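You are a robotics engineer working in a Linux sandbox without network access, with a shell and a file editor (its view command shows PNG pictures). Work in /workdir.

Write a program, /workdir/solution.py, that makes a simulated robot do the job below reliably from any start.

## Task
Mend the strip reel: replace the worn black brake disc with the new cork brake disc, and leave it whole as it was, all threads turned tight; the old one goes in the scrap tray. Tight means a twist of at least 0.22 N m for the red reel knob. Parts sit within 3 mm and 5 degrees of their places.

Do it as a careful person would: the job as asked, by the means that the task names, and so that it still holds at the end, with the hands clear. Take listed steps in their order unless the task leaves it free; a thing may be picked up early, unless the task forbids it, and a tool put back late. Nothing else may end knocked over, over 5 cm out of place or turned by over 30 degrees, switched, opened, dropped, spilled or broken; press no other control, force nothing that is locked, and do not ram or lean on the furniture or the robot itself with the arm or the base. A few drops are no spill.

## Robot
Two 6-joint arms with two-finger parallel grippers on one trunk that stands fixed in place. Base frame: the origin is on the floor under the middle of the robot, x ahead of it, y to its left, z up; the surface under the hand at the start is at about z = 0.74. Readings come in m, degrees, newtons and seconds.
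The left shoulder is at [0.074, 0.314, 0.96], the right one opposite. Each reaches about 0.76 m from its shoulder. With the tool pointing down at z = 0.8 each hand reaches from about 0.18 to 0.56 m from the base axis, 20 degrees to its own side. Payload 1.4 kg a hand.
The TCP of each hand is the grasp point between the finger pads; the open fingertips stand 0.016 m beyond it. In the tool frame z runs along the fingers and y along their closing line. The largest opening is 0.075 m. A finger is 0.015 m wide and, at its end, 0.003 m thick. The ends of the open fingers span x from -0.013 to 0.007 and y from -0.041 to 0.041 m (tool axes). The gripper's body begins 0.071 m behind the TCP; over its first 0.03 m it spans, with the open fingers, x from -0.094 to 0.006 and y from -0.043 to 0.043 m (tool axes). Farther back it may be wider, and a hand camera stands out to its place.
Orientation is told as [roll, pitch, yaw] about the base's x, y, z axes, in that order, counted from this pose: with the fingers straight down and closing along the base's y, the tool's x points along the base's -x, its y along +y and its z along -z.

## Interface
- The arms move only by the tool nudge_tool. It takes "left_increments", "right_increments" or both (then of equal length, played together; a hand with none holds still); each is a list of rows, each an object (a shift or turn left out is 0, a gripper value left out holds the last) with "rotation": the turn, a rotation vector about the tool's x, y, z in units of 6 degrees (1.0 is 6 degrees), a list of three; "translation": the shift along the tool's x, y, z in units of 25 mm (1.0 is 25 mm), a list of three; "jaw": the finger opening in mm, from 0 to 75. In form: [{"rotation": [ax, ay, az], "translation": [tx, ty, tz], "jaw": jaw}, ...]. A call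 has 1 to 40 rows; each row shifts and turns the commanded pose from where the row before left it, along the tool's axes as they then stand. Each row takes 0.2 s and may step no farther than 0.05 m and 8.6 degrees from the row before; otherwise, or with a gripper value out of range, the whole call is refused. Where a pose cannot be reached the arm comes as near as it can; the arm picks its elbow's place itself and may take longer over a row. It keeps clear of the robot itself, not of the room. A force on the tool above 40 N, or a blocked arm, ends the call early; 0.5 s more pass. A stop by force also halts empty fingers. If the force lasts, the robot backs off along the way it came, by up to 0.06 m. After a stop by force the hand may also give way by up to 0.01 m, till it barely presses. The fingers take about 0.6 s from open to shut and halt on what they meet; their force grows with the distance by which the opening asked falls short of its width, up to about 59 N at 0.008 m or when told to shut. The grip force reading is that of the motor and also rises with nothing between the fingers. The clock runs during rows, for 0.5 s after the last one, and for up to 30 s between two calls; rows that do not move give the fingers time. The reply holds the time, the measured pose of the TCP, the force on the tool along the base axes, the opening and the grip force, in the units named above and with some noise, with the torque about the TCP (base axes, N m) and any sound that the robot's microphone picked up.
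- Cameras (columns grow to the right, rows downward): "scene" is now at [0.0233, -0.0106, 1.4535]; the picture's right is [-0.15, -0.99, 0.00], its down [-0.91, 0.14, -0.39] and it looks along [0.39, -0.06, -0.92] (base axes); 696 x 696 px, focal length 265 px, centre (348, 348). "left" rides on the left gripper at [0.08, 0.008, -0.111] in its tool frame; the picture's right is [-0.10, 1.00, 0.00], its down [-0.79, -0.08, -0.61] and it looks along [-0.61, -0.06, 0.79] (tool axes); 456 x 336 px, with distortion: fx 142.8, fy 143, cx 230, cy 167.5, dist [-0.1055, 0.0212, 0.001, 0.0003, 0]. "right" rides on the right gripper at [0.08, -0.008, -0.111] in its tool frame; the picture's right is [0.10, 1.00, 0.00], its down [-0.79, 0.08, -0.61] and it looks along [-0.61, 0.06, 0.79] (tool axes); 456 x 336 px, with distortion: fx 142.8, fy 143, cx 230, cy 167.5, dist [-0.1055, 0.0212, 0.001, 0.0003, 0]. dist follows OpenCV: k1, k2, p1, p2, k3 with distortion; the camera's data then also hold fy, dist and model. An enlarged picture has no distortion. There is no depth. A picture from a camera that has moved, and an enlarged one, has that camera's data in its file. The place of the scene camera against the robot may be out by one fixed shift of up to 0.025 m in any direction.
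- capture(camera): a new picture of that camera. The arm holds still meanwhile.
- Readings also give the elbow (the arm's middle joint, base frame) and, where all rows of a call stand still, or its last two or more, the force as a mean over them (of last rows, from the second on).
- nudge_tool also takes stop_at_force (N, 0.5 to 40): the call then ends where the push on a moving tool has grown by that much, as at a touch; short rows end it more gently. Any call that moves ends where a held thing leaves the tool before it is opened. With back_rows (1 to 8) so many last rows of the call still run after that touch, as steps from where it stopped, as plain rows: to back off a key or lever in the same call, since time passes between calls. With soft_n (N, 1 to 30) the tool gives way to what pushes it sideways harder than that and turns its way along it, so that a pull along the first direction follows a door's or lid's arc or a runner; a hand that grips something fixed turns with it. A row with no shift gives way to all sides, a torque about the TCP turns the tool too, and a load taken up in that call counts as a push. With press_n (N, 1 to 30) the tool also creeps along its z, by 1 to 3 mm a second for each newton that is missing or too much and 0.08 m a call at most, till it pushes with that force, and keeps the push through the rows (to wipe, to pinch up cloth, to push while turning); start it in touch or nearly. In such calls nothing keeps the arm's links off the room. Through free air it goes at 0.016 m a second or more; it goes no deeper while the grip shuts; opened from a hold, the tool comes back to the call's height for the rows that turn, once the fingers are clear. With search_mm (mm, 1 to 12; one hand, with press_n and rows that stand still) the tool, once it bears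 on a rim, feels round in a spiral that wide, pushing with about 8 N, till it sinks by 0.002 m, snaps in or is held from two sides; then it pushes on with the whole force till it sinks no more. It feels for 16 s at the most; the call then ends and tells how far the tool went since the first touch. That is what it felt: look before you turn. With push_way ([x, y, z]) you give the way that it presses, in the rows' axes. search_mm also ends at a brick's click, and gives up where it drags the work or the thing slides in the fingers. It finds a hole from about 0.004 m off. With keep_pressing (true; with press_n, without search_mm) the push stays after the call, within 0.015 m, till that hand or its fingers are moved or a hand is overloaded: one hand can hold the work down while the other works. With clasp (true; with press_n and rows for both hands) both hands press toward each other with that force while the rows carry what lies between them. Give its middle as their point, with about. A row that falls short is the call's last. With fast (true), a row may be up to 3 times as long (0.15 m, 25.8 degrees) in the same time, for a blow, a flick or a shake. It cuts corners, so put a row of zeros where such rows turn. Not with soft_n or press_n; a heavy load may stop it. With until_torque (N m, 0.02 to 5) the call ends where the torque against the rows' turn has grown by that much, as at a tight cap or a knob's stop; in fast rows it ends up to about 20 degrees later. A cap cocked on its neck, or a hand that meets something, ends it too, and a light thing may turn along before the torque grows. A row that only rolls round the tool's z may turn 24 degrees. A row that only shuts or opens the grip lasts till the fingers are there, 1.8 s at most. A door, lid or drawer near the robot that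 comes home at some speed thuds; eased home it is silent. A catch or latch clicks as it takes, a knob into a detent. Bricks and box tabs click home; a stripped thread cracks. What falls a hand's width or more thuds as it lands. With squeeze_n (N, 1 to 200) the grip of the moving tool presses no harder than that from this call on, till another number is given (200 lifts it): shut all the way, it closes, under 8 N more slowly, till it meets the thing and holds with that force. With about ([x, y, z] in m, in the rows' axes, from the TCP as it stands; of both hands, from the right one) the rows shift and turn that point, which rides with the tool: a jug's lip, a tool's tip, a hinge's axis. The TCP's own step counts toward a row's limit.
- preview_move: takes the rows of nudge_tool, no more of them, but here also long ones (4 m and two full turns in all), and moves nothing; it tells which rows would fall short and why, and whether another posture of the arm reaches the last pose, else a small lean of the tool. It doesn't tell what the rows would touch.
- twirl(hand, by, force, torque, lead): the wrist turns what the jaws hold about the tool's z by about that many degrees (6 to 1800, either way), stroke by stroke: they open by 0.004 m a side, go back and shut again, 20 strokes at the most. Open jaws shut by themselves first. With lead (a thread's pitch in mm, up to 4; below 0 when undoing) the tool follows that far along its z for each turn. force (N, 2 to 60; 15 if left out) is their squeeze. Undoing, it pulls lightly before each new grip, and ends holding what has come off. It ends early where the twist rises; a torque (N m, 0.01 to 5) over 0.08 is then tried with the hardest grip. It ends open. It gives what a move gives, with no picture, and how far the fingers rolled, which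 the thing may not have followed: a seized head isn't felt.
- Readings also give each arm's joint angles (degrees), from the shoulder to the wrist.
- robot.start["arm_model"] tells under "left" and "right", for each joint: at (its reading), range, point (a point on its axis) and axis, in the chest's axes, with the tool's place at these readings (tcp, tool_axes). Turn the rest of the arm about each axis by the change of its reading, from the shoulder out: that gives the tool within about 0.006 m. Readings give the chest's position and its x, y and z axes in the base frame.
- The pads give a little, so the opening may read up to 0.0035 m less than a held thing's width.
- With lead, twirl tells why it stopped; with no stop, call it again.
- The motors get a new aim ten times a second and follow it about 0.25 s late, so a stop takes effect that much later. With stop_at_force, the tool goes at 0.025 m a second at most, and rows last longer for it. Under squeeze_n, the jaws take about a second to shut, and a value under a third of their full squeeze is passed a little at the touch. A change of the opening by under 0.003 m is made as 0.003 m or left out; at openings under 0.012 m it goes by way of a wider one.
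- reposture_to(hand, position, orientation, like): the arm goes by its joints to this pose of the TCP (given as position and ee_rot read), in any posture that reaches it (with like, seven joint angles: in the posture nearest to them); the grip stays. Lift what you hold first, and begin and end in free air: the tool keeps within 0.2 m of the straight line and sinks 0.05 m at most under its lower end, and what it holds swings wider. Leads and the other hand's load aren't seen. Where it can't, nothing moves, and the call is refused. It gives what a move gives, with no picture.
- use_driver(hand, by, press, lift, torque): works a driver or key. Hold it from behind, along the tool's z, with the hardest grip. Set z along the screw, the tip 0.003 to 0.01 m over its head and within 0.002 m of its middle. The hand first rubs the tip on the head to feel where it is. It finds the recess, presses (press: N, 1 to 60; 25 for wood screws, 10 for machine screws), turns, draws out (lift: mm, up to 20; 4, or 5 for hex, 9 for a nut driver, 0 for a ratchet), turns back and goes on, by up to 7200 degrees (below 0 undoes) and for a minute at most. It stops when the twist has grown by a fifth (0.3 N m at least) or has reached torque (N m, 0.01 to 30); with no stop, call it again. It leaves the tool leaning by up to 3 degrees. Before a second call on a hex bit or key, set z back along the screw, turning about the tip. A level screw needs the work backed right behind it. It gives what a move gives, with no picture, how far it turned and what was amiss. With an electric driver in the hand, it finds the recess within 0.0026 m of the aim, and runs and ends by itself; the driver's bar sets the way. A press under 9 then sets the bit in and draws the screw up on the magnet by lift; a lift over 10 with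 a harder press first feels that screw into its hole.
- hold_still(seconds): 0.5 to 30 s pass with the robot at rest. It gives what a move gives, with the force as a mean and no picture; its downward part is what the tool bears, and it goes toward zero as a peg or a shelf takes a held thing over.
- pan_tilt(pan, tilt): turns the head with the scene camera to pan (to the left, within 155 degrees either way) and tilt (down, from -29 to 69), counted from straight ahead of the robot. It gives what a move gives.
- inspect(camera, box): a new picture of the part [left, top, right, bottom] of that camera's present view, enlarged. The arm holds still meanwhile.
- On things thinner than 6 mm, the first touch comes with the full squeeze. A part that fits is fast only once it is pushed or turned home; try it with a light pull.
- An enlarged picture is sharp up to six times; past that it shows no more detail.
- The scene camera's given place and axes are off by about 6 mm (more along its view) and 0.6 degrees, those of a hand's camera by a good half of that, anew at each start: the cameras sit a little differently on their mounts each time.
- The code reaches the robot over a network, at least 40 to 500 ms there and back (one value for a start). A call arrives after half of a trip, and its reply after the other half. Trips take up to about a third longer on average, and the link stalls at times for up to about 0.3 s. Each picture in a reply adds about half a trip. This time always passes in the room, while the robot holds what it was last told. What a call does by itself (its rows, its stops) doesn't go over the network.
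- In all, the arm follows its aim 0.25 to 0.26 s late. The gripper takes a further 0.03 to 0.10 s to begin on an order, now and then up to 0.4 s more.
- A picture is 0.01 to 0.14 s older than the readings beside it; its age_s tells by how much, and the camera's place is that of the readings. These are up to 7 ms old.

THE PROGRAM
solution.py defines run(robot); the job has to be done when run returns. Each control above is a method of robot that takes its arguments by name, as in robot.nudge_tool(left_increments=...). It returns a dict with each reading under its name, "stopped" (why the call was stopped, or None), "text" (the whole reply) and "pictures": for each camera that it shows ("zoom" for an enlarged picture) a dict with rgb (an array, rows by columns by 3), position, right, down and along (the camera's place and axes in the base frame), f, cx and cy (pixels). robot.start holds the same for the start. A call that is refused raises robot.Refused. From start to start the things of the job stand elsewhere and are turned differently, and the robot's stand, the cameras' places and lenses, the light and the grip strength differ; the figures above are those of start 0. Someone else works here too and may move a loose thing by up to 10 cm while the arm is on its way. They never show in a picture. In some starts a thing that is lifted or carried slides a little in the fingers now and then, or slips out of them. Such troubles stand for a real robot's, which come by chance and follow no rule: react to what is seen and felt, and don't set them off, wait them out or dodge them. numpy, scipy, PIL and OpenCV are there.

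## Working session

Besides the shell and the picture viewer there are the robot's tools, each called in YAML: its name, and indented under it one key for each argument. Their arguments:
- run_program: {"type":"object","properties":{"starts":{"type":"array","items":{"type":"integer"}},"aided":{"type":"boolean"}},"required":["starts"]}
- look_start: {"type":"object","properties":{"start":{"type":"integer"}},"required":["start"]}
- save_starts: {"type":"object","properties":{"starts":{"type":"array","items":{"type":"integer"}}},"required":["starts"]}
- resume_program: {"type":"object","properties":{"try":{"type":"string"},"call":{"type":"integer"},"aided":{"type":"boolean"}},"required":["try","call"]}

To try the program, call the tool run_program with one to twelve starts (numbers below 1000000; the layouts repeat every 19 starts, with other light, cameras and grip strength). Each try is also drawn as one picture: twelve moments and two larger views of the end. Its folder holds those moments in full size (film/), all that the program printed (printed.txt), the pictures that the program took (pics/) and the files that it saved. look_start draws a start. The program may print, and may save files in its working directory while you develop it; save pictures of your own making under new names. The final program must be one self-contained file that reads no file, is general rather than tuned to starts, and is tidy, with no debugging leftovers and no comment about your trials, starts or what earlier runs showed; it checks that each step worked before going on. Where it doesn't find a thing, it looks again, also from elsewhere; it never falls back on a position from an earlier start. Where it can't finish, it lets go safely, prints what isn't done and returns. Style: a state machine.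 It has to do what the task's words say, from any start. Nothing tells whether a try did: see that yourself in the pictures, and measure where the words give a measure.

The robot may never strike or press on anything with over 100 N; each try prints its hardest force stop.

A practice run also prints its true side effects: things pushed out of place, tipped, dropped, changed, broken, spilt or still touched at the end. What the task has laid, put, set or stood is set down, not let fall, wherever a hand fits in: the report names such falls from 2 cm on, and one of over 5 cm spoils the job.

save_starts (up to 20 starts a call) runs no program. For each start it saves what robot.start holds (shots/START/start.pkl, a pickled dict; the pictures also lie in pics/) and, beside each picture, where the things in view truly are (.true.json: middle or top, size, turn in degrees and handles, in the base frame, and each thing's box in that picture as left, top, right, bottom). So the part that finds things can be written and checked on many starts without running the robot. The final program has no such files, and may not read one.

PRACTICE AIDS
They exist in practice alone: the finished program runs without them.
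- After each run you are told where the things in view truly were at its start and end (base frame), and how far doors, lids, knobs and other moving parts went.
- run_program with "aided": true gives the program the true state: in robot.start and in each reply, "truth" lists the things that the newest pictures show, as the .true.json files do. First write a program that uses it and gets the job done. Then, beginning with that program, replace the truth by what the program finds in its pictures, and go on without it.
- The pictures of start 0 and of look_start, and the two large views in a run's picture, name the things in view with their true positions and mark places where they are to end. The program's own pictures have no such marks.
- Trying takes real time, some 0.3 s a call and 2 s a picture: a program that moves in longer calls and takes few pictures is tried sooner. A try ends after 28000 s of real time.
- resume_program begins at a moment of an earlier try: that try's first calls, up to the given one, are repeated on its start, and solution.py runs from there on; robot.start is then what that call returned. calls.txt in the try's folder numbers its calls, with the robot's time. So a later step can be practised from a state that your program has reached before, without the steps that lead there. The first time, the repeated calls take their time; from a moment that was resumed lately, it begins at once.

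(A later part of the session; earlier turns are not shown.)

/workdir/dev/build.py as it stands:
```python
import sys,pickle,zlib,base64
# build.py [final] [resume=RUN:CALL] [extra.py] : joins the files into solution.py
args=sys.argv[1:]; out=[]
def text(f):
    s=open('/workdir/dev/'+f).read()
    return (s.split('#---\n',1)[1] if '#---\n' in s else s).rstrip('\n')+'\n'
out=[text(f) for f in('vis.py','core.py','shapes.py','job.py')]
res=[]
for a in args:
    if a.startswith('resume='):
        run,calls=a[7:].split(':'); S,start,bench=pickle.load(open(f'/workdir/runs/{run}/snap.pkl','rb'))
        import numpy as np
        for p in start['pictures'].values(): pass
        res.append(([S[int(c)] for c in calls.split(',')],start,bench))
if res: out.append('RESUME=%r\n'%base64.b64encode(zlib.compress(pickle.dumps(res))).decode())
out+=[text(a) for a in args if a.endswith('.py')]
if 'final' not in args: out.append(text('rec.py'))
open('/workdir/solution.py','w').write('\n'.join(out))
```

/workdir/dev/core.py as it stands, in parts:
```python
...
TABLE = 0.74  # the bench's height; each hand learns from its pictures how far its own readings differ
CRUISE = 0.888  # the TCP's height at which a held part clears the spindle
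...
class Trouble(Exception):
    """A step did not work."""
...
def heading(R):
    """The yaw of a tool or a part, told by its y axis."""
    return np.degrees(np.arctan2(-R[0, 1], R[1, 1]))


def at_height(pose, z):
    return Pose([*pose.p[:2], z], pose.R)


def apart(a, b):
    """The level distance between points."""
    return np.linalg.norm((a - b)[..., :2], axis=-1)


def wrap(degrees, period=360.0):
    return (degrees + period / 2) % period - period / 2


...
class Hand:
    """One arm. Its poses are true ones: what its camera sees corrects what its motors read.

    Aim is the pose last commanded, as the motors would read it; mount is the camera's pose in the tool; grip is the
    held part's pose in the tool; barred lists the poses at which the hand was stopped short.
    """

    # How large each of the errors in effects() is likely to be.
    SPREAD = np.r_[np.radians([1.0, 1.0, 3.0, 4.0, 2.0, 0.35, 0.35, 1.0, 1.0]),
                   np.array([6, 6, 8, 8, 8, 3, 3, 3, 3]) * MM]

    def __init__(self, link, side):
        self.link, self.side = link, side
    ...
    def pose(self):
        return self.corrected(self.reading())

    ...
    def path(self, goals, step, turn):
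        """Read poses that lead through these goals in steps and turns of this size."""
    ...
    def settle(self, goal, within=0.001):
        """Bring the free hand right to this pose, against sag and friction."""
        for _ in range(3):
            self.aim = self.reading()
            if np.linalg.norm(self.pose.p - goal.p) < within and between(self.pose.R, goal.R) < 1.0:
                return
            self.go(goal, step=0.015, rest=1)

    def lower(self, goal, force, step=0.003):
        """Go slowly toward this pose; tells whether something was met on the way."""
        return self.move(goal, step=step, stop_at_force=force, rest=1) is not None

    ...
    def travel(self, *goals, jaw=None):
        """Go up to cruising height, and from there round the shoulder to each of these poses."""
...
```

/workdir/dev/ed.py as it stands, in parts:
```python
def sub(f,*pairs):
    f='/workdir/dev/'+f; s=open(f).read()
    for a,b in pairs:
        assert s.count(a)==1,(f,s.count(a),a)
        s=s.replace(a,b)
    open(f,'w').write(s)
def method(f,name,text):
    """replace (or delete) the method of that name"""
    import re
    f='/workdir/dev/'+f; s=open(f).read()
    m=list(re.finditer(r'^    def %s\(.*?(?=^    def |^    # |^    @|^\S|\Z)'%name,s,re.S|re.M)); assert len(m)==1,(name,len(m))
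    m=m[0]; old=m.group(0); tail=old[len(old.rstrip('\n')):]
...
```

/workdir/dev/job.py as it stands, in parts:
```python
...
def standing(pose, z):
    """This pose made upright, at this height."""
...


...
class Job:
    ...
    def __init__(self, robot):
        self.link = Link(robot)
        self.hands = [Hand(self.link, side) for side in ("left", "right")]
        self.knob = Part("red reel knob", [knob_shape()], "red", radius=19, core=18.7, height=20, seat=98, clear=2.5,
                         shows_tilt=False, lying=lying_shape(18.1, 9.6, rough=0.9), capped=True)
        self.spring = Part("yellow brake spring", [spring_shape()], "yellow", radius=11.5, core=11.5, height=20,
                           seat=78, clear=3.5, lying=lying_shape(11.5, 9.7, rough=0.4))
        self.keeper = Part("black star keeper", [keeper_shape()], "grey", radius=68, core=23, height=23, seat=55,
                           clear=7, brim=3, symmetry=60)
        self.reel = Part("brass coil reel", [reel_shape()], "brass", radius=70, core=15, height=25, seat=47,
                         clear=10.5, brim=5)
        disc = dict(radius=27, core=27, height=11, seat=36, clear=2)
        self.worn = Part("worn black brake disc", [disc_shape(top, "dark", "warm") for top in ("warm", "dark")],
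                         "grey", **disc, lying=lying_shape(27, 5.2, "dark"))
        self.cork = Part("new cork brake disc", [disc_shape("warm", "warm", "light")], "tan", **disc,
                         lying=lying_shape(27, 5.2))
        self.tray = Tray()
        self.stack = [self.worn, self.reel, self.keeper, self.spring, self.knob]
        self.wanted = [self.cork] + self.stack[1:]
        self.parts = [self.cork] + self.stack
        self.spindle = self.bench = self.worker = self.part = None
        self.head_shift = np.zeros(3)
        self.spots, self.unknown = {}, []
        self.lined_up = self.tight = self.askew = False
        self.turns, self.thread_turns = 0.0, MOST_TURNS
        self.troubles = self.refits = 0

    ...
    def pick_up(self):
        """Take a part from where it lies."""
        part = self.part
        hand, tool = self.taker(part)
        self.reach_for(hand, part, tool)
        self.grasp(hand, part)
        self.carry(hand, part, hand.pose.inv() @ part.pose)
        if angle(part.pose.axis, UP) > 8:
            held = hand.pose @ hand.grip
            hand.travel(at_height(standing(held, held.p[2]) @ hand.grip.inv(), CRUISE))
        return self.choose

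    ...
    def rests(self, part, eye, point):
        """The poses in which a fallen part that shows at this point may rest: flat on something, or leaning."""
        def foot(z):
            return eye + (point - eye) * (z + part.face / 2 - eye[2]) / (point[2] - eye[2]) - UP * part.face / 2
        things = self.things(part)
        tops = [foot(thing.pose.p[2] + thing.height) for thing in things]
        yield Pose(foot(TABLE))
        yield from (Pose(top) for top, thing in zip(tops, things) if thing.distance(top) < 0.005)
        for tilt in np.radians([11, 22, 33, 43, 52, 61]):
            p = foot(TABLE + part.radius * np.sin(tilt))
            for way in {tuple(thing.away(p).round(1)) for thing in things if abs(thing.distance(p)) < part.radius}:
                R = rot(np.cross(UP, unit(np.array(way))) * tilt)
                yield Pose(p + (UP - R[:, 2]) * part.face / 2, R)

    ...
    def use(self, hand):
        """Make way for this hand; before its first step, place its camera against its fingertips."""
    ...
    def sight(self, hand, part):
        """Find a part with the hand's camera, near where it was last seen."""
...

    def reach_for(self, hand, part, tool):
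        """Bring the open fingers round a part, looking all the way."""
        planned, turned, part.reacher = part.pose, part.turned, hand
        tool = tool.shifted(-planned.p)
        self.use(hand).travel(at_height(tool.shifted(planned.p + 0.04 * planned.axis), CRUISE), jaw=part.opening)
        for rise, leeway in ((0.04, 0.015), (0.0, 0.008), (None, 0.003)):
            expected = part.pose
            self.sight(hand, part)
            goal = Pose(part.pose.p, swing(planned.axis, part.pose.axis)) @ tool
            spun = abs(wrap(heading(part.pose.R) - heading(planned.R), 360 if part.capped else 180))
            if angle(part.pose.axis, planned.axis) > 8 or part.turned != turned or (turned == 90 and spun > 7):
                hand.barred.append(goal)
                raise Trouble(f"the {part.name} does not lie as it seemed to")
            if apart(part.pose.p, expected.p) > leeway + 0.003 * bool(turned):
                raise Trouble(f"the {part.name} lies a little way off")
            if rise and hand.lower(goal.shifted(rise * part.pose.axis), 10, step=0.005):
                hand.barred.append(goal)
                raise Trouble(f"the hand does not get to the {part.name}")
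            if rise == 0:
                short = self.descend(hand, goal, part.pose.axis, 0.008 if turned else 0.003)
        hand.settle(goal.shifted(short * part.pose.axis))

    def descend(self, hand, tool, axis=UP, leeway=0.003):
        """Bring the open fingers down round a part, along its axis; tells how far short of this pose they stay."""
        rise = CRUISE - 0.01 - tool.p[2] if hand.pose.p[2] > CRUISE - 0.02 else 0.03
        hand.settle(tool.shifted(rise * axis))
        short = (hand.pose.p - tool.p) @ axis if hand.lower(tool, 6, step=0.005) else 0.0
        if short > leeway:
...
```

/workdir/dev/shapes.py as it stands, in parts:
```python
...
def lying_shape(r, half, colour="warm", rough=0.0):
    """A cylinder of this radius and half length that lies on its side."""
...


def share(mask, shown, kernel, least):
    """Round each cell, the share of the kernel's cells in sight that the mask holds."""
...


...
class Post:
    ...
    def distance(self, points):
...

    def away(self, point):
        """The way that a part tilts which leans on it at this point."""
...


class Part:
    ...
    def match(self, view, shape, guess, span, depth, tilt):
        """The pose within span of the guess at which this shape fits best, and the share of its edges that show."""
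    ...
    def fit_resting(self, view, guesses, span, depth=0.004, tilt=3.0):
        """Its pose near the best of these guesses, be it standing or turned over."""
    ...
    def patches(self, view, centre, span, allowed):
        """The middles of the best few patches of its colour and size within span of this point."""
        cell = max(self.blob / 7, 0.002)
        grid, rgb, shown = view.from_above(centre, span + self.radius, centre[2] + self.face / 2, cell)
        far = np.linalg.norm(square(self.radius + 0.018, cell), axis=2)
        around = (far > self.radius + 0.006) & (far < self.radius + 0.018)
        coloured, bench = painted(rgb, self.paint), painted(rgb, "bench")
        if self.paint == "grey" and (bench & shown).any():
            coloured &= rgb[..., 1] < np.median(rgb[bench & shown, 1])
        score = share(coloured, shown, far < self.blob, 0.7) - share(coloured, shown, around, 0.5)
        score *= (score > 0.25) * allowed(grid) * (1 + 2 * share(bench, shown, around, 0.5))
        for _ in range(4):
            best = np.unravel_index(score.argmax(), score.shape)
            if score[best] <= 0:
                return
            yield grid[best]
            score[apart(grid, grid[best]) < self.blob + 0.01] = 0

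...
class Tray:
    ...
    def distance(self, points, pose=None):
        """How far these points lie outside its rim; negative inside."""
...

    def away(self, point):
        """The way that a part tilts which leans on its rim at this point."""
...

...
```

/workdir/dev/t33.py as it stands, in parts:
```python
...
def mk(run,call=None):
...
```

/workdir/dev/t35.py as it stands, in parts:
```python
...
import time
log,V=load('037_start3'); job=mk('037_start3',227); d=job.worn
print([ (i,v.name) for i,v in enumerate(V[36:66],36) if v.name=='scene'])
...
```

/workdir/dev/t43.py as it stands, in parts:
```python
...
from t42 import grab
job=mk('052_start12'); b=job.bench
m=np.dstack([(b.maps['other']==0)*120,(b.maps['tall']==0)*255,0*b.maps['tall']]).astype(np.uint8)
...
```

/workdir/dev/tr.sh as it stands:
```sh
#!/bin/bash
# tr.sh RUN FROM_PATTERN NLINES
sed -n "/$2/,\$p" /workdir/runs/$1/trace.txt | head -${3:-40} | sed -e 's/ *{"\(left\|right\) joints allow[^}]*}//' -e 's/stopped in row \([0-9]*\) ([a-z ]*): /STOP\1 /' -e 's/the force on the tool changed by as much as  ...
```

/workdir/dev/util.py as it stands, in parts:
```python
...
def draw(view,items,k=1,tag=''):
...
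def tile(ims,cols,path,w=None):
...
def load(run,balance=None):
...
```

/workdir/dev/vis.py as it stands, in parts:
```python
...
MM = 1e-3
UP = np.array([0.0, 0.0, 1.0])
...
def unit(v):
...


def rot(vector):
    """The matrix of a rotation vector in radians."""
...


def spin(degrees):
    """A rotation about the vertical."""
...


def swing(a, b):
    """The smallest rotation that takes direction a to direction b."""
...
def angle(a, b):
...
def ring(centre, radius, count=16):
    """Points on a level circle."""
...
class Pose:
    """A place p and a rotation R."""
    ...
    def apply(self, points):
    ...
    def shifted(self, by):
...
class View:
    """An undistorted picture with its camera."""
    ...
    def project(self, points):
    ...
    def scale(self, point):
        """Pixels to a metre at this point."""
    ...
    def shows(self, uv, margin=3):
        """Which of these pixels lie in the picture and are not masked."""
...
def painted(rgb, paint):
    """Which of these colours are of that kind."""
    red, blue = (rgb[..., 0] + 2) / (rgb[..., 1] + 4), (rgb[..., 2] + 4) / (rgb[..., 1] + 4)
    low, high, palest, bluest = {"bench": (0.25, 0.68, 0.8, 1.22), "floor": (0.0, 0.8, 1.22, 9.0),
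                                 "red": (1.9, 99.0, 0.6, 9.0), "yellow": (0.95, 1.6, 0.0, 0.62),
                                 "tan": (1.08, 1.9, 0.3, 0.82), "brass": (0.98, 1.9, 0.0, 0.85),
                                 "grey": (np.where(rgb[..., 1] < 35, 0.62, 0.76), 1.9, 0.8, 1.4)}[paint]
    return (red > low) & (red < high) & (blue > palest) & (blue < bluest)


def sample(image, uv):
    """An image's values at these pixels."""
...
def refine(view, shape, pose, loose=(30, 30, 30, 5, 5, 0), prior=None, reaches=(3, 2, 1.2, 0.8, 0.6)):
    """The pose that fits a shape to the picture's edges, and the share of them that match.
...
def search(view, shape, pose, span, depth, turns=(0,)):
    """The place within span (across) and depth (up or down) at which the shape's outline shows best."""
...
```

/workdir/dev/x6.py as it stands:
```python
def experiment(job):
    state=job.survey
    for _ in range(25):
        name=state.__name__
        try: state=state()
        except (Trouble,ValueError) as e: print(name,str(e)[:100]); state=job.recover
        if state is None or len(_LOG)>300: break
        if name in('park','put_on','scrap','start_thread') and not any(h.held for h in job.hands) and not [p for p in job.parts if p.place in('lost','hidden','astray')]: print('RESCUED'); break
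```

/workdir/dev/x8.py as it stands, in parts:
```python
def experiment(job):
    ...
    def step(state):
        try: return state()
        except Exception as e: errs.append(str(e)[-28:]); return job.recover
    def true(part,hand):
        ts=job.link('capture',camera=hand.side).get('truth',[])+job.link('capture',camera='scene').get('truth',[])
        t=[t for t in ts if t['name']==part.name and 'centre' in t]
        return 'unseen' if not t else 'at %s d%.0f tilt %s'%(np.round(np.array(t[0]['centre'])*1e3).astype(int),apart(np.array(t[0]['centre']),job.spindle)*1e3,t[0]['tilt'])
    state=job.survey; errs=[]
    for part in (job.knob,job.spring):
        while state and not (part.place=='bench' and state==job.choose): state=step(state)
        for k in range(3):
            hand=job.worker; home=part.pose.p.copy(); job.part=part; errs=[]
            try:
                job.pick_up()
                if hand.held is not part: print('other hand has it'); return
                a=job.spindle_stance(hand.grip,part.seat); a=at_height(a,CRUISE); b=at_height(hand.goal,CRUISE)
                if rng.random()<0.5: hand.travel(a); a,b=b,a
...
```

```bash
cd /workdir/dev; python3 - <<'E'
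from ed import *
sub('job.py',("lying_shape(11.5, 9.7, rough=0.4)",'lying_shape(11.5, 9.7, "yellow", rough=0.4)'))
E
cat > t52.py <<'E'
from util import *
from job import *
import shapes, vis
from vw import PARTS
sp=PARTS['yellow brake spring']; base=vis.painted; res={}
def mkp(th):
    def p(rgb,paint):
        m=base(rgb,paint)
        return m&((rgb[...,2]+4)/(rgb[...,1]+4)<th) if paint=='yellow' else m
    return p
for run in ['052_start12','037_start3']+['057_start%d'%k for k in(20,22,24,26,29)]:
    log,V=load(run); last=None; keys=set()
    for i,v in enumerate(V):
        t=[t for t in log[v.n-1][2].get('truth',[]) if t['name']==sp.name and 'centre' in t]
        if not t or v.fits: continue
        c=np.array(t[0]['centre'])
        if c[2]>0.82 or not v.shows(v.project(ring(c,0.014,8))).all() or v.scale(c)*0.2>1.6*max(v.rgb.shape): continue
        key=(tuple(np.round(v.camera.p/0.04)),tuple(np.round(c/0.01)))
        if key in keys: continue
        keys.add(key)
        g=v.camera.p+(c-v.camera.p)*(0.75-v.camera.p[2])/(c[2]-v.camera.p[2]); r=[]
        for th in(0.62,0.48,0.42,0.36):
            shapes.painted=mkp(th)
            P=list(sp.patches(v,np.r_[g[:2]+[0.03,0.02],TABLE],0.1,lambda g:g[...,0]>0.14))
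            r.append(next((k for k,p in enumerate(P) if apart(p,g)<(0.03 if v.name=='scene' else 0.018)),9))
        res.setdefault((v.name=='scene','high' if c[2]>0.78 else 'near reel' if c[2]>0.755 else 'bench'),[]).append(r)
for k,r in res.items(): r=np.array(r); print(k,len(r),'first',(r==0).sum(0),'any',(r<9).sum(0))
E
OMP_NUM_THREADS=1 python3 t52.py &
cat > t53.py <<'E'
from util import *
from job import *
import os
from vw import PARTS
sp=PARTS['yellow brake spring']; A=[]
for d in sorted(glob.glob('../runs/04[456]_start*')+glob.glob('../runs/055_start*')):
    run=os.path.basename(d); log,vs=pickle.load(open(d+'/log.pkl','rb'))
    for i,e in enumerate(vs):
        for name,pt in PARTS.items():
            f=[(p,g) for n,p,g in e['fits'] if n==name and p is not None and p[0][2]<0.76]
            if not f or not pt.lying or pt is not sp and i%3: continue
            v=View.__new__(View); v.rgb=cv2.imdecode(e['jpg'],1).astype(np.float32); v.camera=Pose(*e['cam']); v.f=e['f']; v.centre=e['centre']; v.maps={}
            h,w=v.rgb.shape[:2]; v.free=np.unpackbits(e['free'])[:h*w].reshape(h,w)
            if e['name']=='scene' or (pt.capped and run[4:] in('start106','start130')): continue
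            g=Pose(*f[-1][0]); a=max(pt.match(v,s,g,0.012,0.004,2.0)[1] for s in pt.shapes)
            b=pt.match(v,pt.lying,standing(g,TABLE),0.012,0.004,2.0)[1] if a<0.92 else 0
            A.append((name.split()[1],a,b,run,i))
for n in {a[0] for a in A}:
    B=[a for a in A if a[0]==n]; B.sort(key=lambda a:a[1]-a[2]); print(n,len(B),'below .9:',sum(a[1]<0.9 for a in B),[(round(float(a[1]),2),round(float(a[2]),2)) for a in B[:5]])
E
time OMP_NUM_THREADS=1 python3 t53.py; wait
```

```text
(False, 'bench') 19 first [18 18 17 15] any [18 18 17 15]
(False, 'high') 44 first [ 6 28 42 42] any [21 43 43 42]
(True, 'high') 5 first [3 5 5 5] any [4 5 5 5]
(True, 'near reel') 3 first [3 2 3 3] any [3 3 3 3]
(False, 'near reel') 14 first [ 8 10 12 12] any [13 12 12 12]
(True, 'bench') 5 first [5 5 5 4] any [5 5 5 4]
black 21 below .9: 9 [(0.83, 0.42), (0.82, 0.34), (0.82, 0.3), (0.87, 0.34), (0.85, 0.3)]
cork 73 below .9: 2 [(0.87, 0.2), (0.89, 0.15), (0.93, 0.0), (0.94, 0.0), (0.95, 0.0)]
brake 172 below .9: 19 [(0.9, 0.6), (0.86, 0.57), (0.91, 0.6), (0.9, 0.59), (0.89, 0.57)]
reel 89 below .9: 9 [(0.9, 0.69), (0.9, 0.67), (0.92, 0.67), (0.9, 0.66), (0.88, 0.62)]
real	2m18.013s
user	2m24.202s
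sys	0m6.301s
```

```bash
cd /workdir/dev; python3 - <<'E'
from ed import *
sub('vis.py',
("""                                 "tan": (1.08, 1.9, 0.3, 0.82), "brass": (0.98, 1.9, 0.0, 0.85),
""","""                                 "amber": (0.95, 1.6, 0.0, 0.42), "tan": (1.08, 1.9, 0.3, 0.82),
                                 "brass": (0.98, 1.9, 0.0, 0.85),
"""))
sub('shapes.py',
("""        score = share(coloured, shown, far < self.blob, 0.7) - share(coloured, shown, around, 0.5)
""","""        score, deep = (share(mask, shown, far < self.blob, 0.7) - share(mask, shown, around, 0.5)
                       for mask in (coloured, painted(rgb, "amber")))
        if self.paint == "yellow":  # the coil is yellow too, but paler
            score = 0.6 * score.clip(0) + deep.clip(0)
"""))
E
sed -i 's/for th in(0.62,0.48,0.42,0.36)/for th in(0.62,)/' t52.py; OMP_NUM_THREADS=1 python3 t52.py; python3 build.py resume=057_start26:390 resume=057_start22:383 x6.py
```

```text
(False, 'bench') 19 first [18] any [18]
(False, 'high') 44 first [41] any [43]
(True, 'high') 5 first [5] any [5]
(True, 'near reel') 3 first [3] any [3]
(False, 'near reel') 14 first [12] any [12]
(True, 'bench') 5 first [5] any [5]
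```

resume_program:
  try: "057_start26"
  call: 390
  aided: true

```text
start 26: the program ran to its end; ended at 1035 s after 113 calls; force stops 0; side effects: none; picture: runs/058_start26/film.png
truly, at the start (base frame, m): new cork brake disc middle [0.341, 0.068, 0.745], turned 25.0 degrees; brass coil reel middle [0.427, 0.23, 0.799], turned -90.0 degrees; black star keeper middle [0.427, 0.23, 0.806], turned -90.0 degrees; red reel knob middle [0.427, 0.23, 0.848], turned -90.0 degrees; scrap tray top [0.325, -0.104, 0.744], turned -135.0 degrees; yellow plug middle [0.335, -0.442, 0.747], turned 1.0 degrees; scrap tray middle [0.325, -0.104, 0.752], turned -135.0 degrees; white plug middle [0.251, -0.442, 0.747], turned 1.0 degrees
truly, at the end (base frame, m): new cork brake disc middle [0.341, 0.068, 0.745], turned 25.0 degrees; brass coil reel middle [0.427, 0.23, 0.799], turned -90.0 degrees; black star keeper middle [0.427, 0.23, 0.806], turned -89.0 degrees; yellow brake spring middle [0.425, 0.099, 0.75], turned 55.0 degrees; red reel knob middle [0.297, 0.205, 0.75], turned -32.0 degrees; scrap tray top [0.325, -0.104, 0.744], turned -135.0 degrees; white plug middle [0.251, -0.442, 0.747], turned 1.0 degrees; yellow plug middle [0.335, -0.442, 0.747], turned 1.0 degrees; strip reel leaflet middle [0.678, 0.181, 0.873], turned -85.0 degrees; scrap tray middle [0.325, -0.104, 0.752], turned -135.0 degrees
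stand_up the yellow brake spring is not where it was
stand_up the yellow brake spring is not where it was
RESCUED
calls 113 t 1034 cpu 51
```

resume_program:
  try: "057_start22"
  call: 383
  aided: true

```text
start 22: the program ran to its end; ended at 1208 s after 174 calls; force stops 0; side effects: none; picture: runs/059_start22/film.png
truly, at the start (base frame, m): new cork brake disc middle [0.279, -0.042, 0.745], turned -158.0 degrees; brass coil reel middle [0.377, 0.08, 0.799], turned -90.0 degrees; black star keeper middle [0.377, 0.08, 0.806], turned -90.0 degrees; yellow brake spring middle [0.377, 0.08, 0.828], turned -90.0 degrees; red reel knob middle [0.377, 0.08, 0.848], turned -90.0 degrees; scrap tray top [0.3, -0.283, 0.744], turned -42.0 degrees; scrap tray middle [0.3, -0.283, 0.752], turned -42.0 degrees; strip reel leaflet middle [0.628, 0.046, 0.873], turned -81.0 degrees
truly, at the end (base frame, m): new cork brake disc middle [0.279, -0.042, 0.745], turned -158.0 degrees; brass coil reel middle [0.377, 0.08, 0.799], turned -90.0 degrees; black star keeper middle [0.377, 0.079, 0.806], turned -89.0 degrees; yellow brake spring middle [0.341, 0.381, 0.75], turned 19.0 degrees; red reel knob middle [0.422, 0.187, 0.75], turned -159.0 degrees; scrap tray top [0.3, -0.283, 0.744], turned -42.0 degrees; white plug middle [0.201, -0.592, 0.747], turned 1.0 degrees; yellow plug middle [0.285, -0.592, 0.747], turned 1.0 degrees; scrap tray middle [0.3, -0.283, 0.752], turned -42.0 degrees; strip reel leaflet middle [0.628, 0.046, 0.873], turned -81.0 degrees
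stand_up the yellow brake spring is not where it was
stand_up the yellow brake spring is not where it was
stand_up the yellow brake spring is not where it was
RESCUED
calls 174 t 1207 cpu 98
```

```bash
cd /workdir/dev; for r in 058_start26 059_start22; do echo $r; grep -v 'spindle v' ../runs/$r/trace.txt | awk '/^== seek/{s=1} /^== (stand|pick|park)/{s=0} !(s && (/NONE/||/^ *#/))' | grep -v ' n2 p' | sed -e 's/  */ /g' -e 's/F \[.*//' -e 's/tilt \[[^]]*\]//' -e 's/true.*//'| cut -c1-100 | head -36; done
```

```text
058_start26
== seek spring call 0 t807
 fit v17 spring [428.6 190.5 797.7] d [-23.1 22.4 57.7]  yaw -88 TURNED 90 
== stand_up spring call 27 t850
 #28 t862 l n14 p [426.9 199.9 886.8] yaw -88.3 
 fit v18 spring NONE TURNED 90 
 fit v19 spring NONE TURNED 90 
 #31 t866 l n2 p [427.4 199.9 887.4] yaw -88.3 
!! the yellow brake spring is not where it was
== recover spring call 32 t866
== seek spring call 32 t866
 fit v39 spring [426.8 191.2 802.6] d [-30.2 14.2 62.6]  yaw -90 TURNED 90 
== stand_up spring call 60 t909
 #61 t929 l n14 p [425. 200.7 888.5] yaw -90.4 
 fit v40 spring NONE TURNED 90 
 fit v41 spring [384.4 190.2 819. ] d [ 5. 18.4 16.5]  yaw -58 TURNED 90 
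 fit v42 spring NONE TURNED 90 
 #65 t936 l n2 p [424.8 200.7 888.4] yaw -90.3 
 fit v43 spring NONE TURNED 90 
!! the yellow brake spring is not where it was
== recover spring call 66 t936
== seek spring call 66 t936
 fit v61 spring [429.6 190.4 797.2] d [-25.8 12.6 57.2]  yaw -88 TURNED 90 
== stand_up spring call 93 t980
 #94 t994 l n13 p [429.8 188. 888.2] yaw -88.0 
 fit v62 spring [427.9 192.4 799.3] d [-1.6 2. 2.1]  yaw -89 TURNED 90 
 #96 t999 l n7 {'stop_at_force': 10} p [427.1 190.6 861.8] yaw -88.0 
 fit v63 spring [428.2 192.8 799.6] d [0.3 0.4 0.2]  yaw -90 TURNED 90 
 #98 t1002 l n2 p [427.3 192. 851.6] yaw -88.0 
 #99 t1005 l n8 {'stop_at_force': 6} p [429.3 192.4 822.1] yaw -88.3 
 #100 t1006 l n2 p [429. 192.2 820.8] yaw -88.2 
 fit v64 spring [428.4 192.6 796.8] d [ 0.2 -0.2 -2.7]  yaw -90 TURNED 90 
 #102 t1009 l n2 p [428.1 192.4 817.9] yaw -87.9 
 #103 t1011 l n2 {'squeeze_n': 30} p [427.9 191.9 817.7] yaw -88.1 
 #104 t1014 l n10 p [429.1 192.5 886.1] yaw -88.0 
== park spring call 104 t1014
 #105 t1020 l n23 p [421.9 93.9 888.2] yaw 31.3 
059_start22
== seek spring call 0 t812
 fit v22 spring [376.3 114.1 798.8] d [11.3 16.8 58.8]  yaw -79 TURNED 90 
== stand_up spring call 33 t894
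 #34 t909 l n10 p [375.5 123.8 887.7] yaw -79.0 
 fit v23 spring [374.7 112.8 795.6] d [-1.6 -1.3 -3.2]  yaw -79 TURNED 90 
 #36 t914 l n9 {'stop_at_force': 10} p [376. 123.3 854.5] yaw -79.1 
 fit v24 spring [374.4 112.1 795.4] d [-0.3 -0.7 -0.2]  yaw -78 TURNED 90 
 #38 t918 l n2 p [372.4 119.9 842.7] yaw -78.7 
 #39 t921 l n8 {'stop_at_force': 6} p [371.6 120.4 812.2] yaw -79.0 
 #40 t922 l n2 p [373.5 120.9 811.6] yaw -79.1 
 #41 t923 l n2 p [372.3 121.2 811.1] yaw -79.0 
 #42 t925 l n2 p [372.7 120.4 812.4] yaw -78.6 
 fit v25 spring NONE TURNED 90 
 fit v26 spring NONE TURNED 90 
 fit v26 spring NONE TURNED 90 
 #45 t931 l n5 p [374.3 121.3 889.3] yaw -78.5 
!! the yellow brake spring is not where it was
== recover spring call 46 t931
== seek spring call 46 t931
 fit v45 spring [372.7 112. 796.1] d [-16.3 17.5 56.1]  yaw -77 TURNED 90 
== stand_up spring call 73 t980
 #74 t995 l n10 p [369.8 121.6 887.4] yaw -76.6 
 fit v46 spring [374.9 113.2 795.6] d [ 2.2 1.2 -0.5]  yaw -78 TURNED 90 
 #76 t1000 l n9 {'stop_at_force': 10} p [371.8 121.9 852.4] yaw -76.6 
 fit v47 spring [374.4 113. 795.5] d [-0.5 -0.1 -0.1]  yaw -78 TURNED 90 
 #78 t1004 l n2 p [372.6 121.2 843.4] yaw -77.0 
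 #79 t1006 l n8 {'stop_at_force': 6} p [371.3 121.3 812.7] yaw -77.0 
 #80 t1007 l n2 p [372.8 121.6 813.1] yaw -76.9 
 fit v48 spring NONE TURNED 90 
 fit v49 spring NONE TURNED 90 
 fit v49 spring NONE TURNED 90 
 #83 t1014 l n5 p [374.5 122.8 884.7] yaw -76.7 
!! the yellow brake spring is not where it was
== recover spring call 84 t1014
== seek spring call 84 t1014
 fit v68 spring [372.6 111.8 795.7] d [-14.3 14.3 55.7]  yaw -77 TURNED 90 
```

```bash
cd /workdir/dev; cat > t54.py <<'E'
from util import *
from job import *
from vw import PARTS
sp=PARTS['yellow brake spring']; ims=[]
for run,idx in(('058_start26',(18,40)),('059_start22',(25,48))):
    log,V=load(run)
    for i in idx:
        v=V[i]; g=Pose(*v.fits[0][2])
        p=search(v,sp.lying,g,0.012,0.008,np.arange(-90,90,7.5)); p,m=refine(v,sp.lying,p,(20,20,16,0,0,5),Pose(g.p,p.R))
        q=search(v,sp.lying,g,0.005,0.004); q,n=refine(v,sp.lying,q,(20,20,16,0,0,5),Pose(g.p,q.R))
        col=lambda p: painted(sample(v.rgb,v.project(p.apply(ring(UP*1.7*sp.core,0.3*sp.core,40)))[:,None])[:,0],'yellow').mean()
        print(run,i,'%.2f col %.2f'%(m,col(p)),(p.p-g.p)/MM,round(heading(p.R)-heading(g.R)),'| near %.2f col %.2f'%(n,col(q)),(q.p-g.p)/MM)
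        ims.append(draw(v,[(sp.lying,p),(sp.lying,q)],1,str(i)))
tile(ims,4,'../v/a.png',330)
E
python3 t54.py
```

```text
058_start26 18 0.59 col 0.23 [ 3.28 -0.27 -1.97] -2 | near 0.59 col 0.23 [ 3.3  -0.47 -2.12]
058_start26 40 0.59 col 0.00 [ 4.9  -1.31 -7.05] 0 | near 0.59 col 0.00 [ 4.91 -1.48 -7.17]
059_start22 25 0.52 col 0.88 [-0.77 -0.76  0.98] -1 | near 0.64 col 0.88 [-0.73 -0.88  0.94]
059_start22 48 0.53 col 1.00 [-1.05 -3.78 -0.51] -4 | near 0.62 col 0.85 [-0.77 -2.15  0.36]
```

View /workdir/v/a.png

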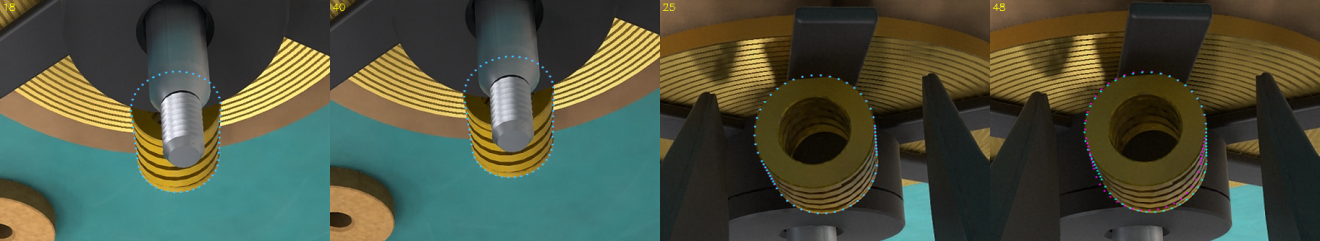

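```bash
cd /workdir/dev; python3 - <<'E'
from ed import *
method('job.py','reach_for','''    def reach_for(self, hand, part, tool):
        """Bring the open fingers round a part, looking all the way."""
        planned, turned, part.reacher = part.pose, part.turned, hand
        goal, tool = tool, tool.shifted(-planned.p)
        self.use(hand).travel(at_height(goal.shifted(0.04 * planned.axis), CRUISE), jaw=part.opening)
        stages = ((0.04, 0.018), (0.0, 0.011)) if turned else ((0.04, 0.015), (0.0, 0.008), (None, 0.003))
        for rise, leeway in stages:
            expected = part.pose
            try:
                self.sight(hand, part)
            except Trouble:
                hand.barred.append(goal)
                raise
            goal = Pose(part.pose.p, swing(planned.axis, part.pose.axis)) @ tool
            spun = abs(wrap(heading(part.pose.R) - heading(planned.R), 360 if part.capped else 180))
            if angle(part.pose.axis, planned.axis) > 8 or part.turned != turned or (turned == 90 and spun > 7):
                hand.barred.append(goal)
                raise Trouble(f"the {part.name} does not lie as it seemed to")
            if apart(part.pose.p, expected.p) > leeway:
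                raise Trouble(f"the {part.name} lies a little way off")
            if rise and hand.lower(goal.shifted(rise * part.pose.axis), 10, step=0.005):
                hand.barred.append(goal)
                raise Trouble(f"the hand does not get to the {part.name}")
            if rise == 0:
                short = self.descend(hand, goal, part.pose.axis, 0.008 if turned else 0.003)
        hand.settle(goal.shifted(short * part.pose.axis))
''')
sub('core.py',("barred lists the poses at which the hand was stopped short.","barred lists the poses that have not worked for it."))
E
python3 build.py resume=057_start26:390 resume=057_start22:383 x6.py
```

```text
(no output)
```

resume_program:
  try: "057_start26"
  call: 390
  aided: true

```text
start 26: the program ran to its end; ended at 964 s after 77 calls; force stops 0; side effects: none; picture: runs/060_start26/film.png
truly, at the start (base frame, m): new cork brake disc middle [0.341, 0.068, 0.745], turned 25.0 degrees; brass coil reel middle [0.427, 0.23, 0.799], turned -90.0 degrees; black star keeper middle [0.427, 0.23, 0.806], turned -90.0 degrees; red reel knob middle [0.427, 0.23, 0.848], turned -90.0 degrees; scrap tray top [0.325, -0.104, 0.744], turned -135.0 degrees; yellow plug middle [0.335, -0.442, 0.747], turned 1.0 degrees; scrap tray middle [0.325, -0.104, 0.752], turned -135.0 degrees; white plug middle [0.251, -0.442, 0.747], turned 1.0 degrees
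truly, at the end (base frame, m): new cork brake disc middle [0.341, 0.068, 0.745], turned 25.0 degrees; brass coil reel middle [0.427, 0.23, 0.799], turned -90.0 degrees; black star keeper middle [0.427, 0.23, 0.806], turned -89.0 degrees; yellow brake spring middle [0.424, 0.096, 0.75], turned 54.0 degrees; red reel knob middle [0.297, 0.205, 0.75], turned -32.0 degrees; scrap tray top [0.325, -0.104, 0.744], turned -135.0 degrees; white plug middle [0.251, -0.442, 0.747], turned 1.0 degrees; yellow plug middle [0.335, -0.442, 0.747], turned 1.0 degrees; scrap tray middle [0.325, -0.104, 0.752], turned -135.0 degrees; strip reel leaflet middle [0.678, 0.181, 0.873], turned -85.0 degrees
stand_up the yellow brake spring is not where it was
RESCUED
calls 77 t 964 cpu 32
```

resume_program:
  try: "057_start22"
  call: 383
  aided: true

```text
start 22: the program ran to its end; ended at 1022 s after 86 calls; force stops 0; side effects: none; picture: runs/061_start22/film.png
truly, at the start (base frame, m): new cork brake disc middle [0.279, -0.042, 0.745], turned -158.0 degrees; brass coil reel middle [0.377, 0.08, 0.799], turned -90.0 degrees; black star keeper middle [0.377, 0.08, 0.806], turned -90.0 degrees; yellow brake spring middle [0.377, 0.08, 0.828], turned -90.0 degrees; red reel knob middle [0.377, 0.08, 0.848], turned -90.0 degrees; scrap tray top [0.3, -0.283, 0.744], turned -42.0 degrees; scrap tray middle [0.3, -0.283, 0.752], turned -42.0 degrees; strip reel leaflet middle [0.628, 0.046, 0.873], turned -81.0 degrees
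truly, at the end (base frame, m): new cork brake disc middle [0.279, -0.042, 0.745], turned -158.0 degrees; brass coil reel middle [0.377, 0.08, 0.799], turned -90.0 degrees; black star keeper middle [0.377, 0.079, 0.806], turned -89.0 degrees; yellow brake spring middle [0.343, 0.379, 0.75], turned 19.0 degrees; red reel knob middle [0.422, 0.187, 0.75], turned -159.0 degrees; scrap tray top [0.3, -0.283, 0.744], turned -42.0 degrees; white plug middle [0.201, -0.592, 0.747], turned 1.0 degrees; yellow plug middle [0.285, -0.592, 0.747], turned 1.0 degrees; scrap tray middle [0.3, -0.283, 0.752], turned -42.0 degrees; strip reel leaflet middle [0.628, 0.046, 0.873], turned -81.0 degrees
pick_up the yellow brake spring is not where it was
RESCUED
calls 86 t 1022 cpu 38
```

```bash
cd /workdir/dev; for f in vis core shapes job; do cp $f.py old/${f}_061.py; done; ./tr.sh 052_start13 'DROP reel out r=55' 40 110 | grep -v 'spindle v' | sed 's/F \[.*//' | head -30; python3 - <<'E'
from util import *
ims=[]
log,V=load('052_start13')
print([(i,v.n,v.name[0],len(v.fits)) for i,v in enumerate(V) if 182<=v.n<=215])
for i,v in enumerate(V):
    if 182<=v.n<=215 and len(ims)<12:
        v.rgb=v.rgb*(0.6+0.4*v.free[...,None])
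        im=draw(v,[],1,'v%d %s'%(i,'fit' if v.fits else '')); k=300/max(im.shape[:2]); im=cv2.resize(im,None,fx=k,fy=k,interpolation=cv2.INTER_AREA)
        ims.append(np.pad(im,((0,0),(0,300-im.shape[1]),(0,0))))
tile(ims,6,'../v/a.png')
E
```

```text
DROP reel out r=55 -> d 57 z 802 tilt 54
 #181 t396 l n2 p [405.1 197.4 892.6] yaw -16.5 
!! the left hand was stopped on its way: dropped
== recover reel call 181 t396
 #182 t398 l n2 p [405.2 197.8 892.6] yaw -16.5 
== seek reel call 182 t398
 #183 t399 l n3 p [403.3 197.8 905. ] yaw -16.4 
 fit v27 reel NONE true [431. 133. 789.5] -76.0 54
 #186 t403 l n6 p [494.6 196.3 906.7] yaw -13.6 
 fit v29 reel NONE true [431. 133. 789.5] -76.0 54
 fit v30 reel NONE true [431. 133. 789.5] -76.0 54
 #190 t408 l n8 p [359. 275.3 907.9] yaw -4.7 
 fit v32 reel NONE true [431. 133. 789.5] -76.0 54
 #193 t415 l n21 p [220.8 498.9 978.6] yaw 30.4 
 #197 t422 l n20 p [473.5 148.8 908.3] yaw -20.5 
 fit v35 reel NONE true [431. 133. 789.5] -76.0 54
 fit v36 reel NONE true [431. 133. 789.5] -76.0 54
 #201 t427 l n5 p [427.2 225.7 904.6] yaw -11.6 
 fit v38 reel NONE true [431. 133. 789.5] -76.0 54
 fit v39 reel NONE true [431. 133. 789.5] -76.0 54
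 #205 t432 l n8 p [432.6 68.2 906.4] yaw -31.7 
 fit v41 reel NONE true [431. 133. 789.5] -76.0 54
 #208 t441 l n31 p [219.1 500.5 980.4] yaw 30.1 
!! the brass coil reel is nowhere in sight
== recover reel call 214 t445
== take_off disc call 214 t445
 #215 t451 l n23 p [424.5 74. 891.3] yaw -31.9 
 fit v45 disc NONE true [427. 80. 775.5] -90.0 0
 #218 t456 l n16 p [425.7 76.4 886.4] yaw -121.1 
 fit v47 disc NONE true [427. 80. 775.5] -90.0 0
[(26, 184, 'l', 0), (27, 185, 'l', 1), (28, 187, 'l', 0), (29, 188, 'l', 1), (30, 189, 'l', 1), (31, 191, 'l', 0), (32, 192, 'l', 1), (33, 196, 's', 0), (34, 198, 'l', 0), (35, 199, 'l', 1), (36, 200, 'l', 1), (37, 202, 'l', 0), (38, 203, 'l', 1), (39, 204, 'l', 1), (40, 206, 'l', 0), (41, 207, 'l', 1), (42, 211, 's', 0), (43, 214, 's', 0)]
```

View /workdir/v/a.png

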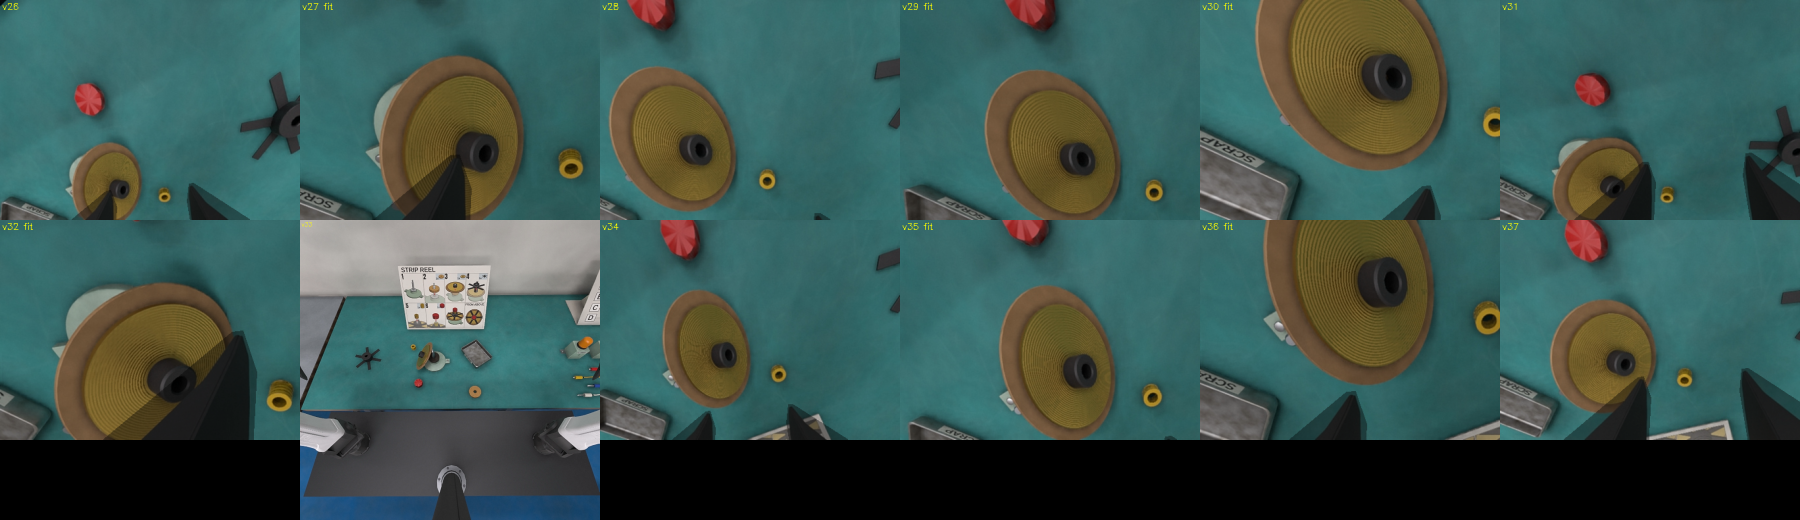

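```bash
cd /workdir/dev; cat > t55.py <<'E'
from t33 import *
from job import *
import time
job=mk('052_start13',182); log,V=load('052_start13'); part=job.reel
for wide,close,point in((26,27,part.pose.p),(28,29,part.pose.p),(34,35,np.array([0.45,0.15,0])),(37,38,np.array([0.45,0.15,0]))):
    point=np.r_[point[:2],TABLE]; patch=next(part.patches(V[wide],point,0.1,job.on_bench)); v=V[close]
    G=list(job.rests(part,v.camera.p,patch)); out=[]
    for g in G:
        if angle(g.axis,UP)<40: continue
        p,m=part.match(v,part.shapes[0],g,0.015,0.008,5.0); q,n=part.match(v,part.shapes[0],p,0.01,0.008,5.0); r,k=part.match(v,part.shapes[0],q,0.01,0.008,5.0)
        print(close,'guess',g.p/MM,g.axis,'-> %.2f %.2f %.2f'%(m,n,k),r.p/MM,r.axis)
E
time python3 t55.py
```

```text
27 guess [415.91 118.93 788.41] [-0.13  0.67  0.73] -> 0.38 0.36 0.36 [404.53 121.68 822.88] [-0.02  0.68  0.73]
27 guess [413.22 122.28 796.12] [-0.23  0.75  0.62] -> 0.31 0.32 0.33 [394.75 123.97 829.27] [-0.15  0.69  0.71]
27 guess [410.89 124.99 802.51] [-0.25  0.84  0.48] -> 0.26 0.30 0.44 [424.32 118.33 783.83] [0.01 0.78 0.62]
29 guess [407.26 117.99 788.41] [-0.28  0.62  0.73] -> 0.28 0.32 0.43 [419.87 115.9  815.15] [-0.05  0.63  0.77]
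29 guess [407.71 121.15 796.12] [-0.32  0.72  0.62] -> 0.25 0.27 0.30 [414.55 115.56 800.77] [-0.17  0.68  0.71]
29 guess [408.07 123.73 802.51] [-0.36  0.8   0.48] -> 0.24 0.19 0.19 [405.6  114.78 766.74] [-0.31  0.78  0.55]
35 guess [416.85 113.13 788.41] [-0.13  0.67  0.73] -> 0.29 0.39 1.00 [427.76 120.38 793.39] [0.14 0.79 0.59]
35 guess [416.36 115.17 796.12] [-0.15  0.77  0.62] -> 0.32 0.49 1.00 [427.77 120.38 793.4 ] [0.14 0.79 0.59]
35 guess [415.96 116.84 802.51] [-0.17  0.86  0.48] -> 0.24 0.32 1.00 [427.76 120.38 793.37] [0.14 0.79 0.59]
38 guess [416.41 116.25 788.41] [-0.13  0.67  0.73] -> 0.32 0.90 1.00 [427.88 120.65 792.57] [0.14 0.8  0.59]
38 guess [414.47 120.37 796.12] [-0.23  0.75  0.62] -> 0.43 0.37 0.38 [427.64 142.88 815.7 ] [-0.19  0.78  0.6 ]
38 guess [412.77 123.71 802.51] [-0.25  0.84  0.48] -> 0.20 0.29 0.37 [427.53 143.46 816.01] [-0.23  0.78  0.58]
real	0m2.836s
user	0m2.948s
sys	0m0.124s
```

```bash
cd /workdir/dev; python3 - <<'E'
from ed import *
sub('job.py',
("""            for way in {tuple(thing.away(p).round(1)) for thing in things if abs(thing.distance(p)) < part.radius}:
                R = rot(np.cross(UP, unit(np.array(way))) * tilt)
""","""            ways = {tuple(thing.away(p).round(1)) for thing in things if abs(thing.distance(p)) < part.radius}
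            for way, swerve in product(ways, (0, -25, 25) if part.brim and tilt > 0.5 else (0,)):
                R = rot(np.cross(UP, spin(swerve) @ unit(np.array(way))) * tilt)
"""))
E
cat > t55.py <<'E'
from t33 import *
from job import *
import time
job=mk('052_start13',182); log,V=load('052_start13'); part=job.reel
for wide,close,point in((26,27,part.pose.p),(28,29,part.pose.p),(31,32,part.pose.p),(34,35,np.array([0.45,0.15,0])),(37,38,np.array([0.45,0.15,0]))):
    point=np.r_[point[:2],TABLE]; patch=next(part.patches(V[wide],point,0.1,job.on_bench)); v=V[close]; t=time.time()
    G=list(job.rests(part,v.camera.p,patch)); p=part.fit_resting(v,G,0.015,depth=0.008,tilt=5.0)
    print(close,len(G),p and (p.p/MM,p.axis),'%.1fs'%(time.time()-t))
E
python3 t55.py; python3 build.py resume=052_start13:182 x6.py
```

```text
27 16 (array([428.25, 121.33, 792.35]), array([0.14, 0.79, 0.59])) 2.0s
29 16 (array([428.15, 120.65, 793.44]), array([0.14, 0.8 , 0.59])) 1.3s
32 16 None 2.3s
35 16 (array([427.77, 120.36, 793.37]), array([0.14, 0.79, 0.59])) 1.2s
38 16 (array([427.89, 120.58, 792.48]), array([0.14, 0.79, 0.59])) 1.7s
```

resume_program:
  try: "052_start13"
  call: 182
  aided: true

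```text
start 13: the program ran to its end; ended at 439 s after 25 calls; force stops 0; side effects: none; picture: runs/062_start13/film.png
truly, at the start (base frame, m): new cork brake disc middle [0.269, -0.107, 0.745], turned 46.0 degrees; brass coil reel middle [0.427, 0.08, 0.799], turned -90.0 degrees; black star keeper middle [0.427, 0.08, 0.806], turned -90.0 degrees; red reel knob middle [0.427, 0.08, 0.848], turned -90.0 degrees; scrap tray top [0.463, -0.127, 0.744], turned -146.0 degrees; scrap tray middle [0.463, -0.127, 0.752], turned -146.0 degrees
truly, at the end (base frame, m): new cork brake disc middle [0.269, -0.107, 0.745], turned 46.0 degrees; brass coil reel middle [0.386, 0.252, 0.752], turned -68.0 degrees; black star keeper middle [0.449, 0.414, 0.752], turned -42.0 degrees; yellow brake spring middle [0.505, 0.191, 0.75], turned -73.0 degrees; red reel knob middle [0.31, 0.148, 0.75], turned -3.0 degrees; worn black brake disc middle [0.427, 0.08, 0.781], turned -90.0 degrees; scrap tray top [0.463, -0.127, 0.744], turned -146.0 degrees; white plug middle [0.251, -0.592, 0.747], turned 1.0 degrees; yellow plug middle [0.335, -0.592, 0.747], turned 1.0 degrees; scrap tray middle [0.463, -0.127, 0.752], turned -146.0 degrees; strip reel leaflet middle [0.723, 0.027, 0.873], turned -90.0 degrees
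RESCUED
calls 25 t 438 cpu 4
```

```bash
cd /workdir/dev; sed -e 's/for part in (job.knob,job.spring)/for part in (job.keeper,job.reel)/' x8.py > x9.py; python3 build.py x9.py
```

```text
(no output)
```

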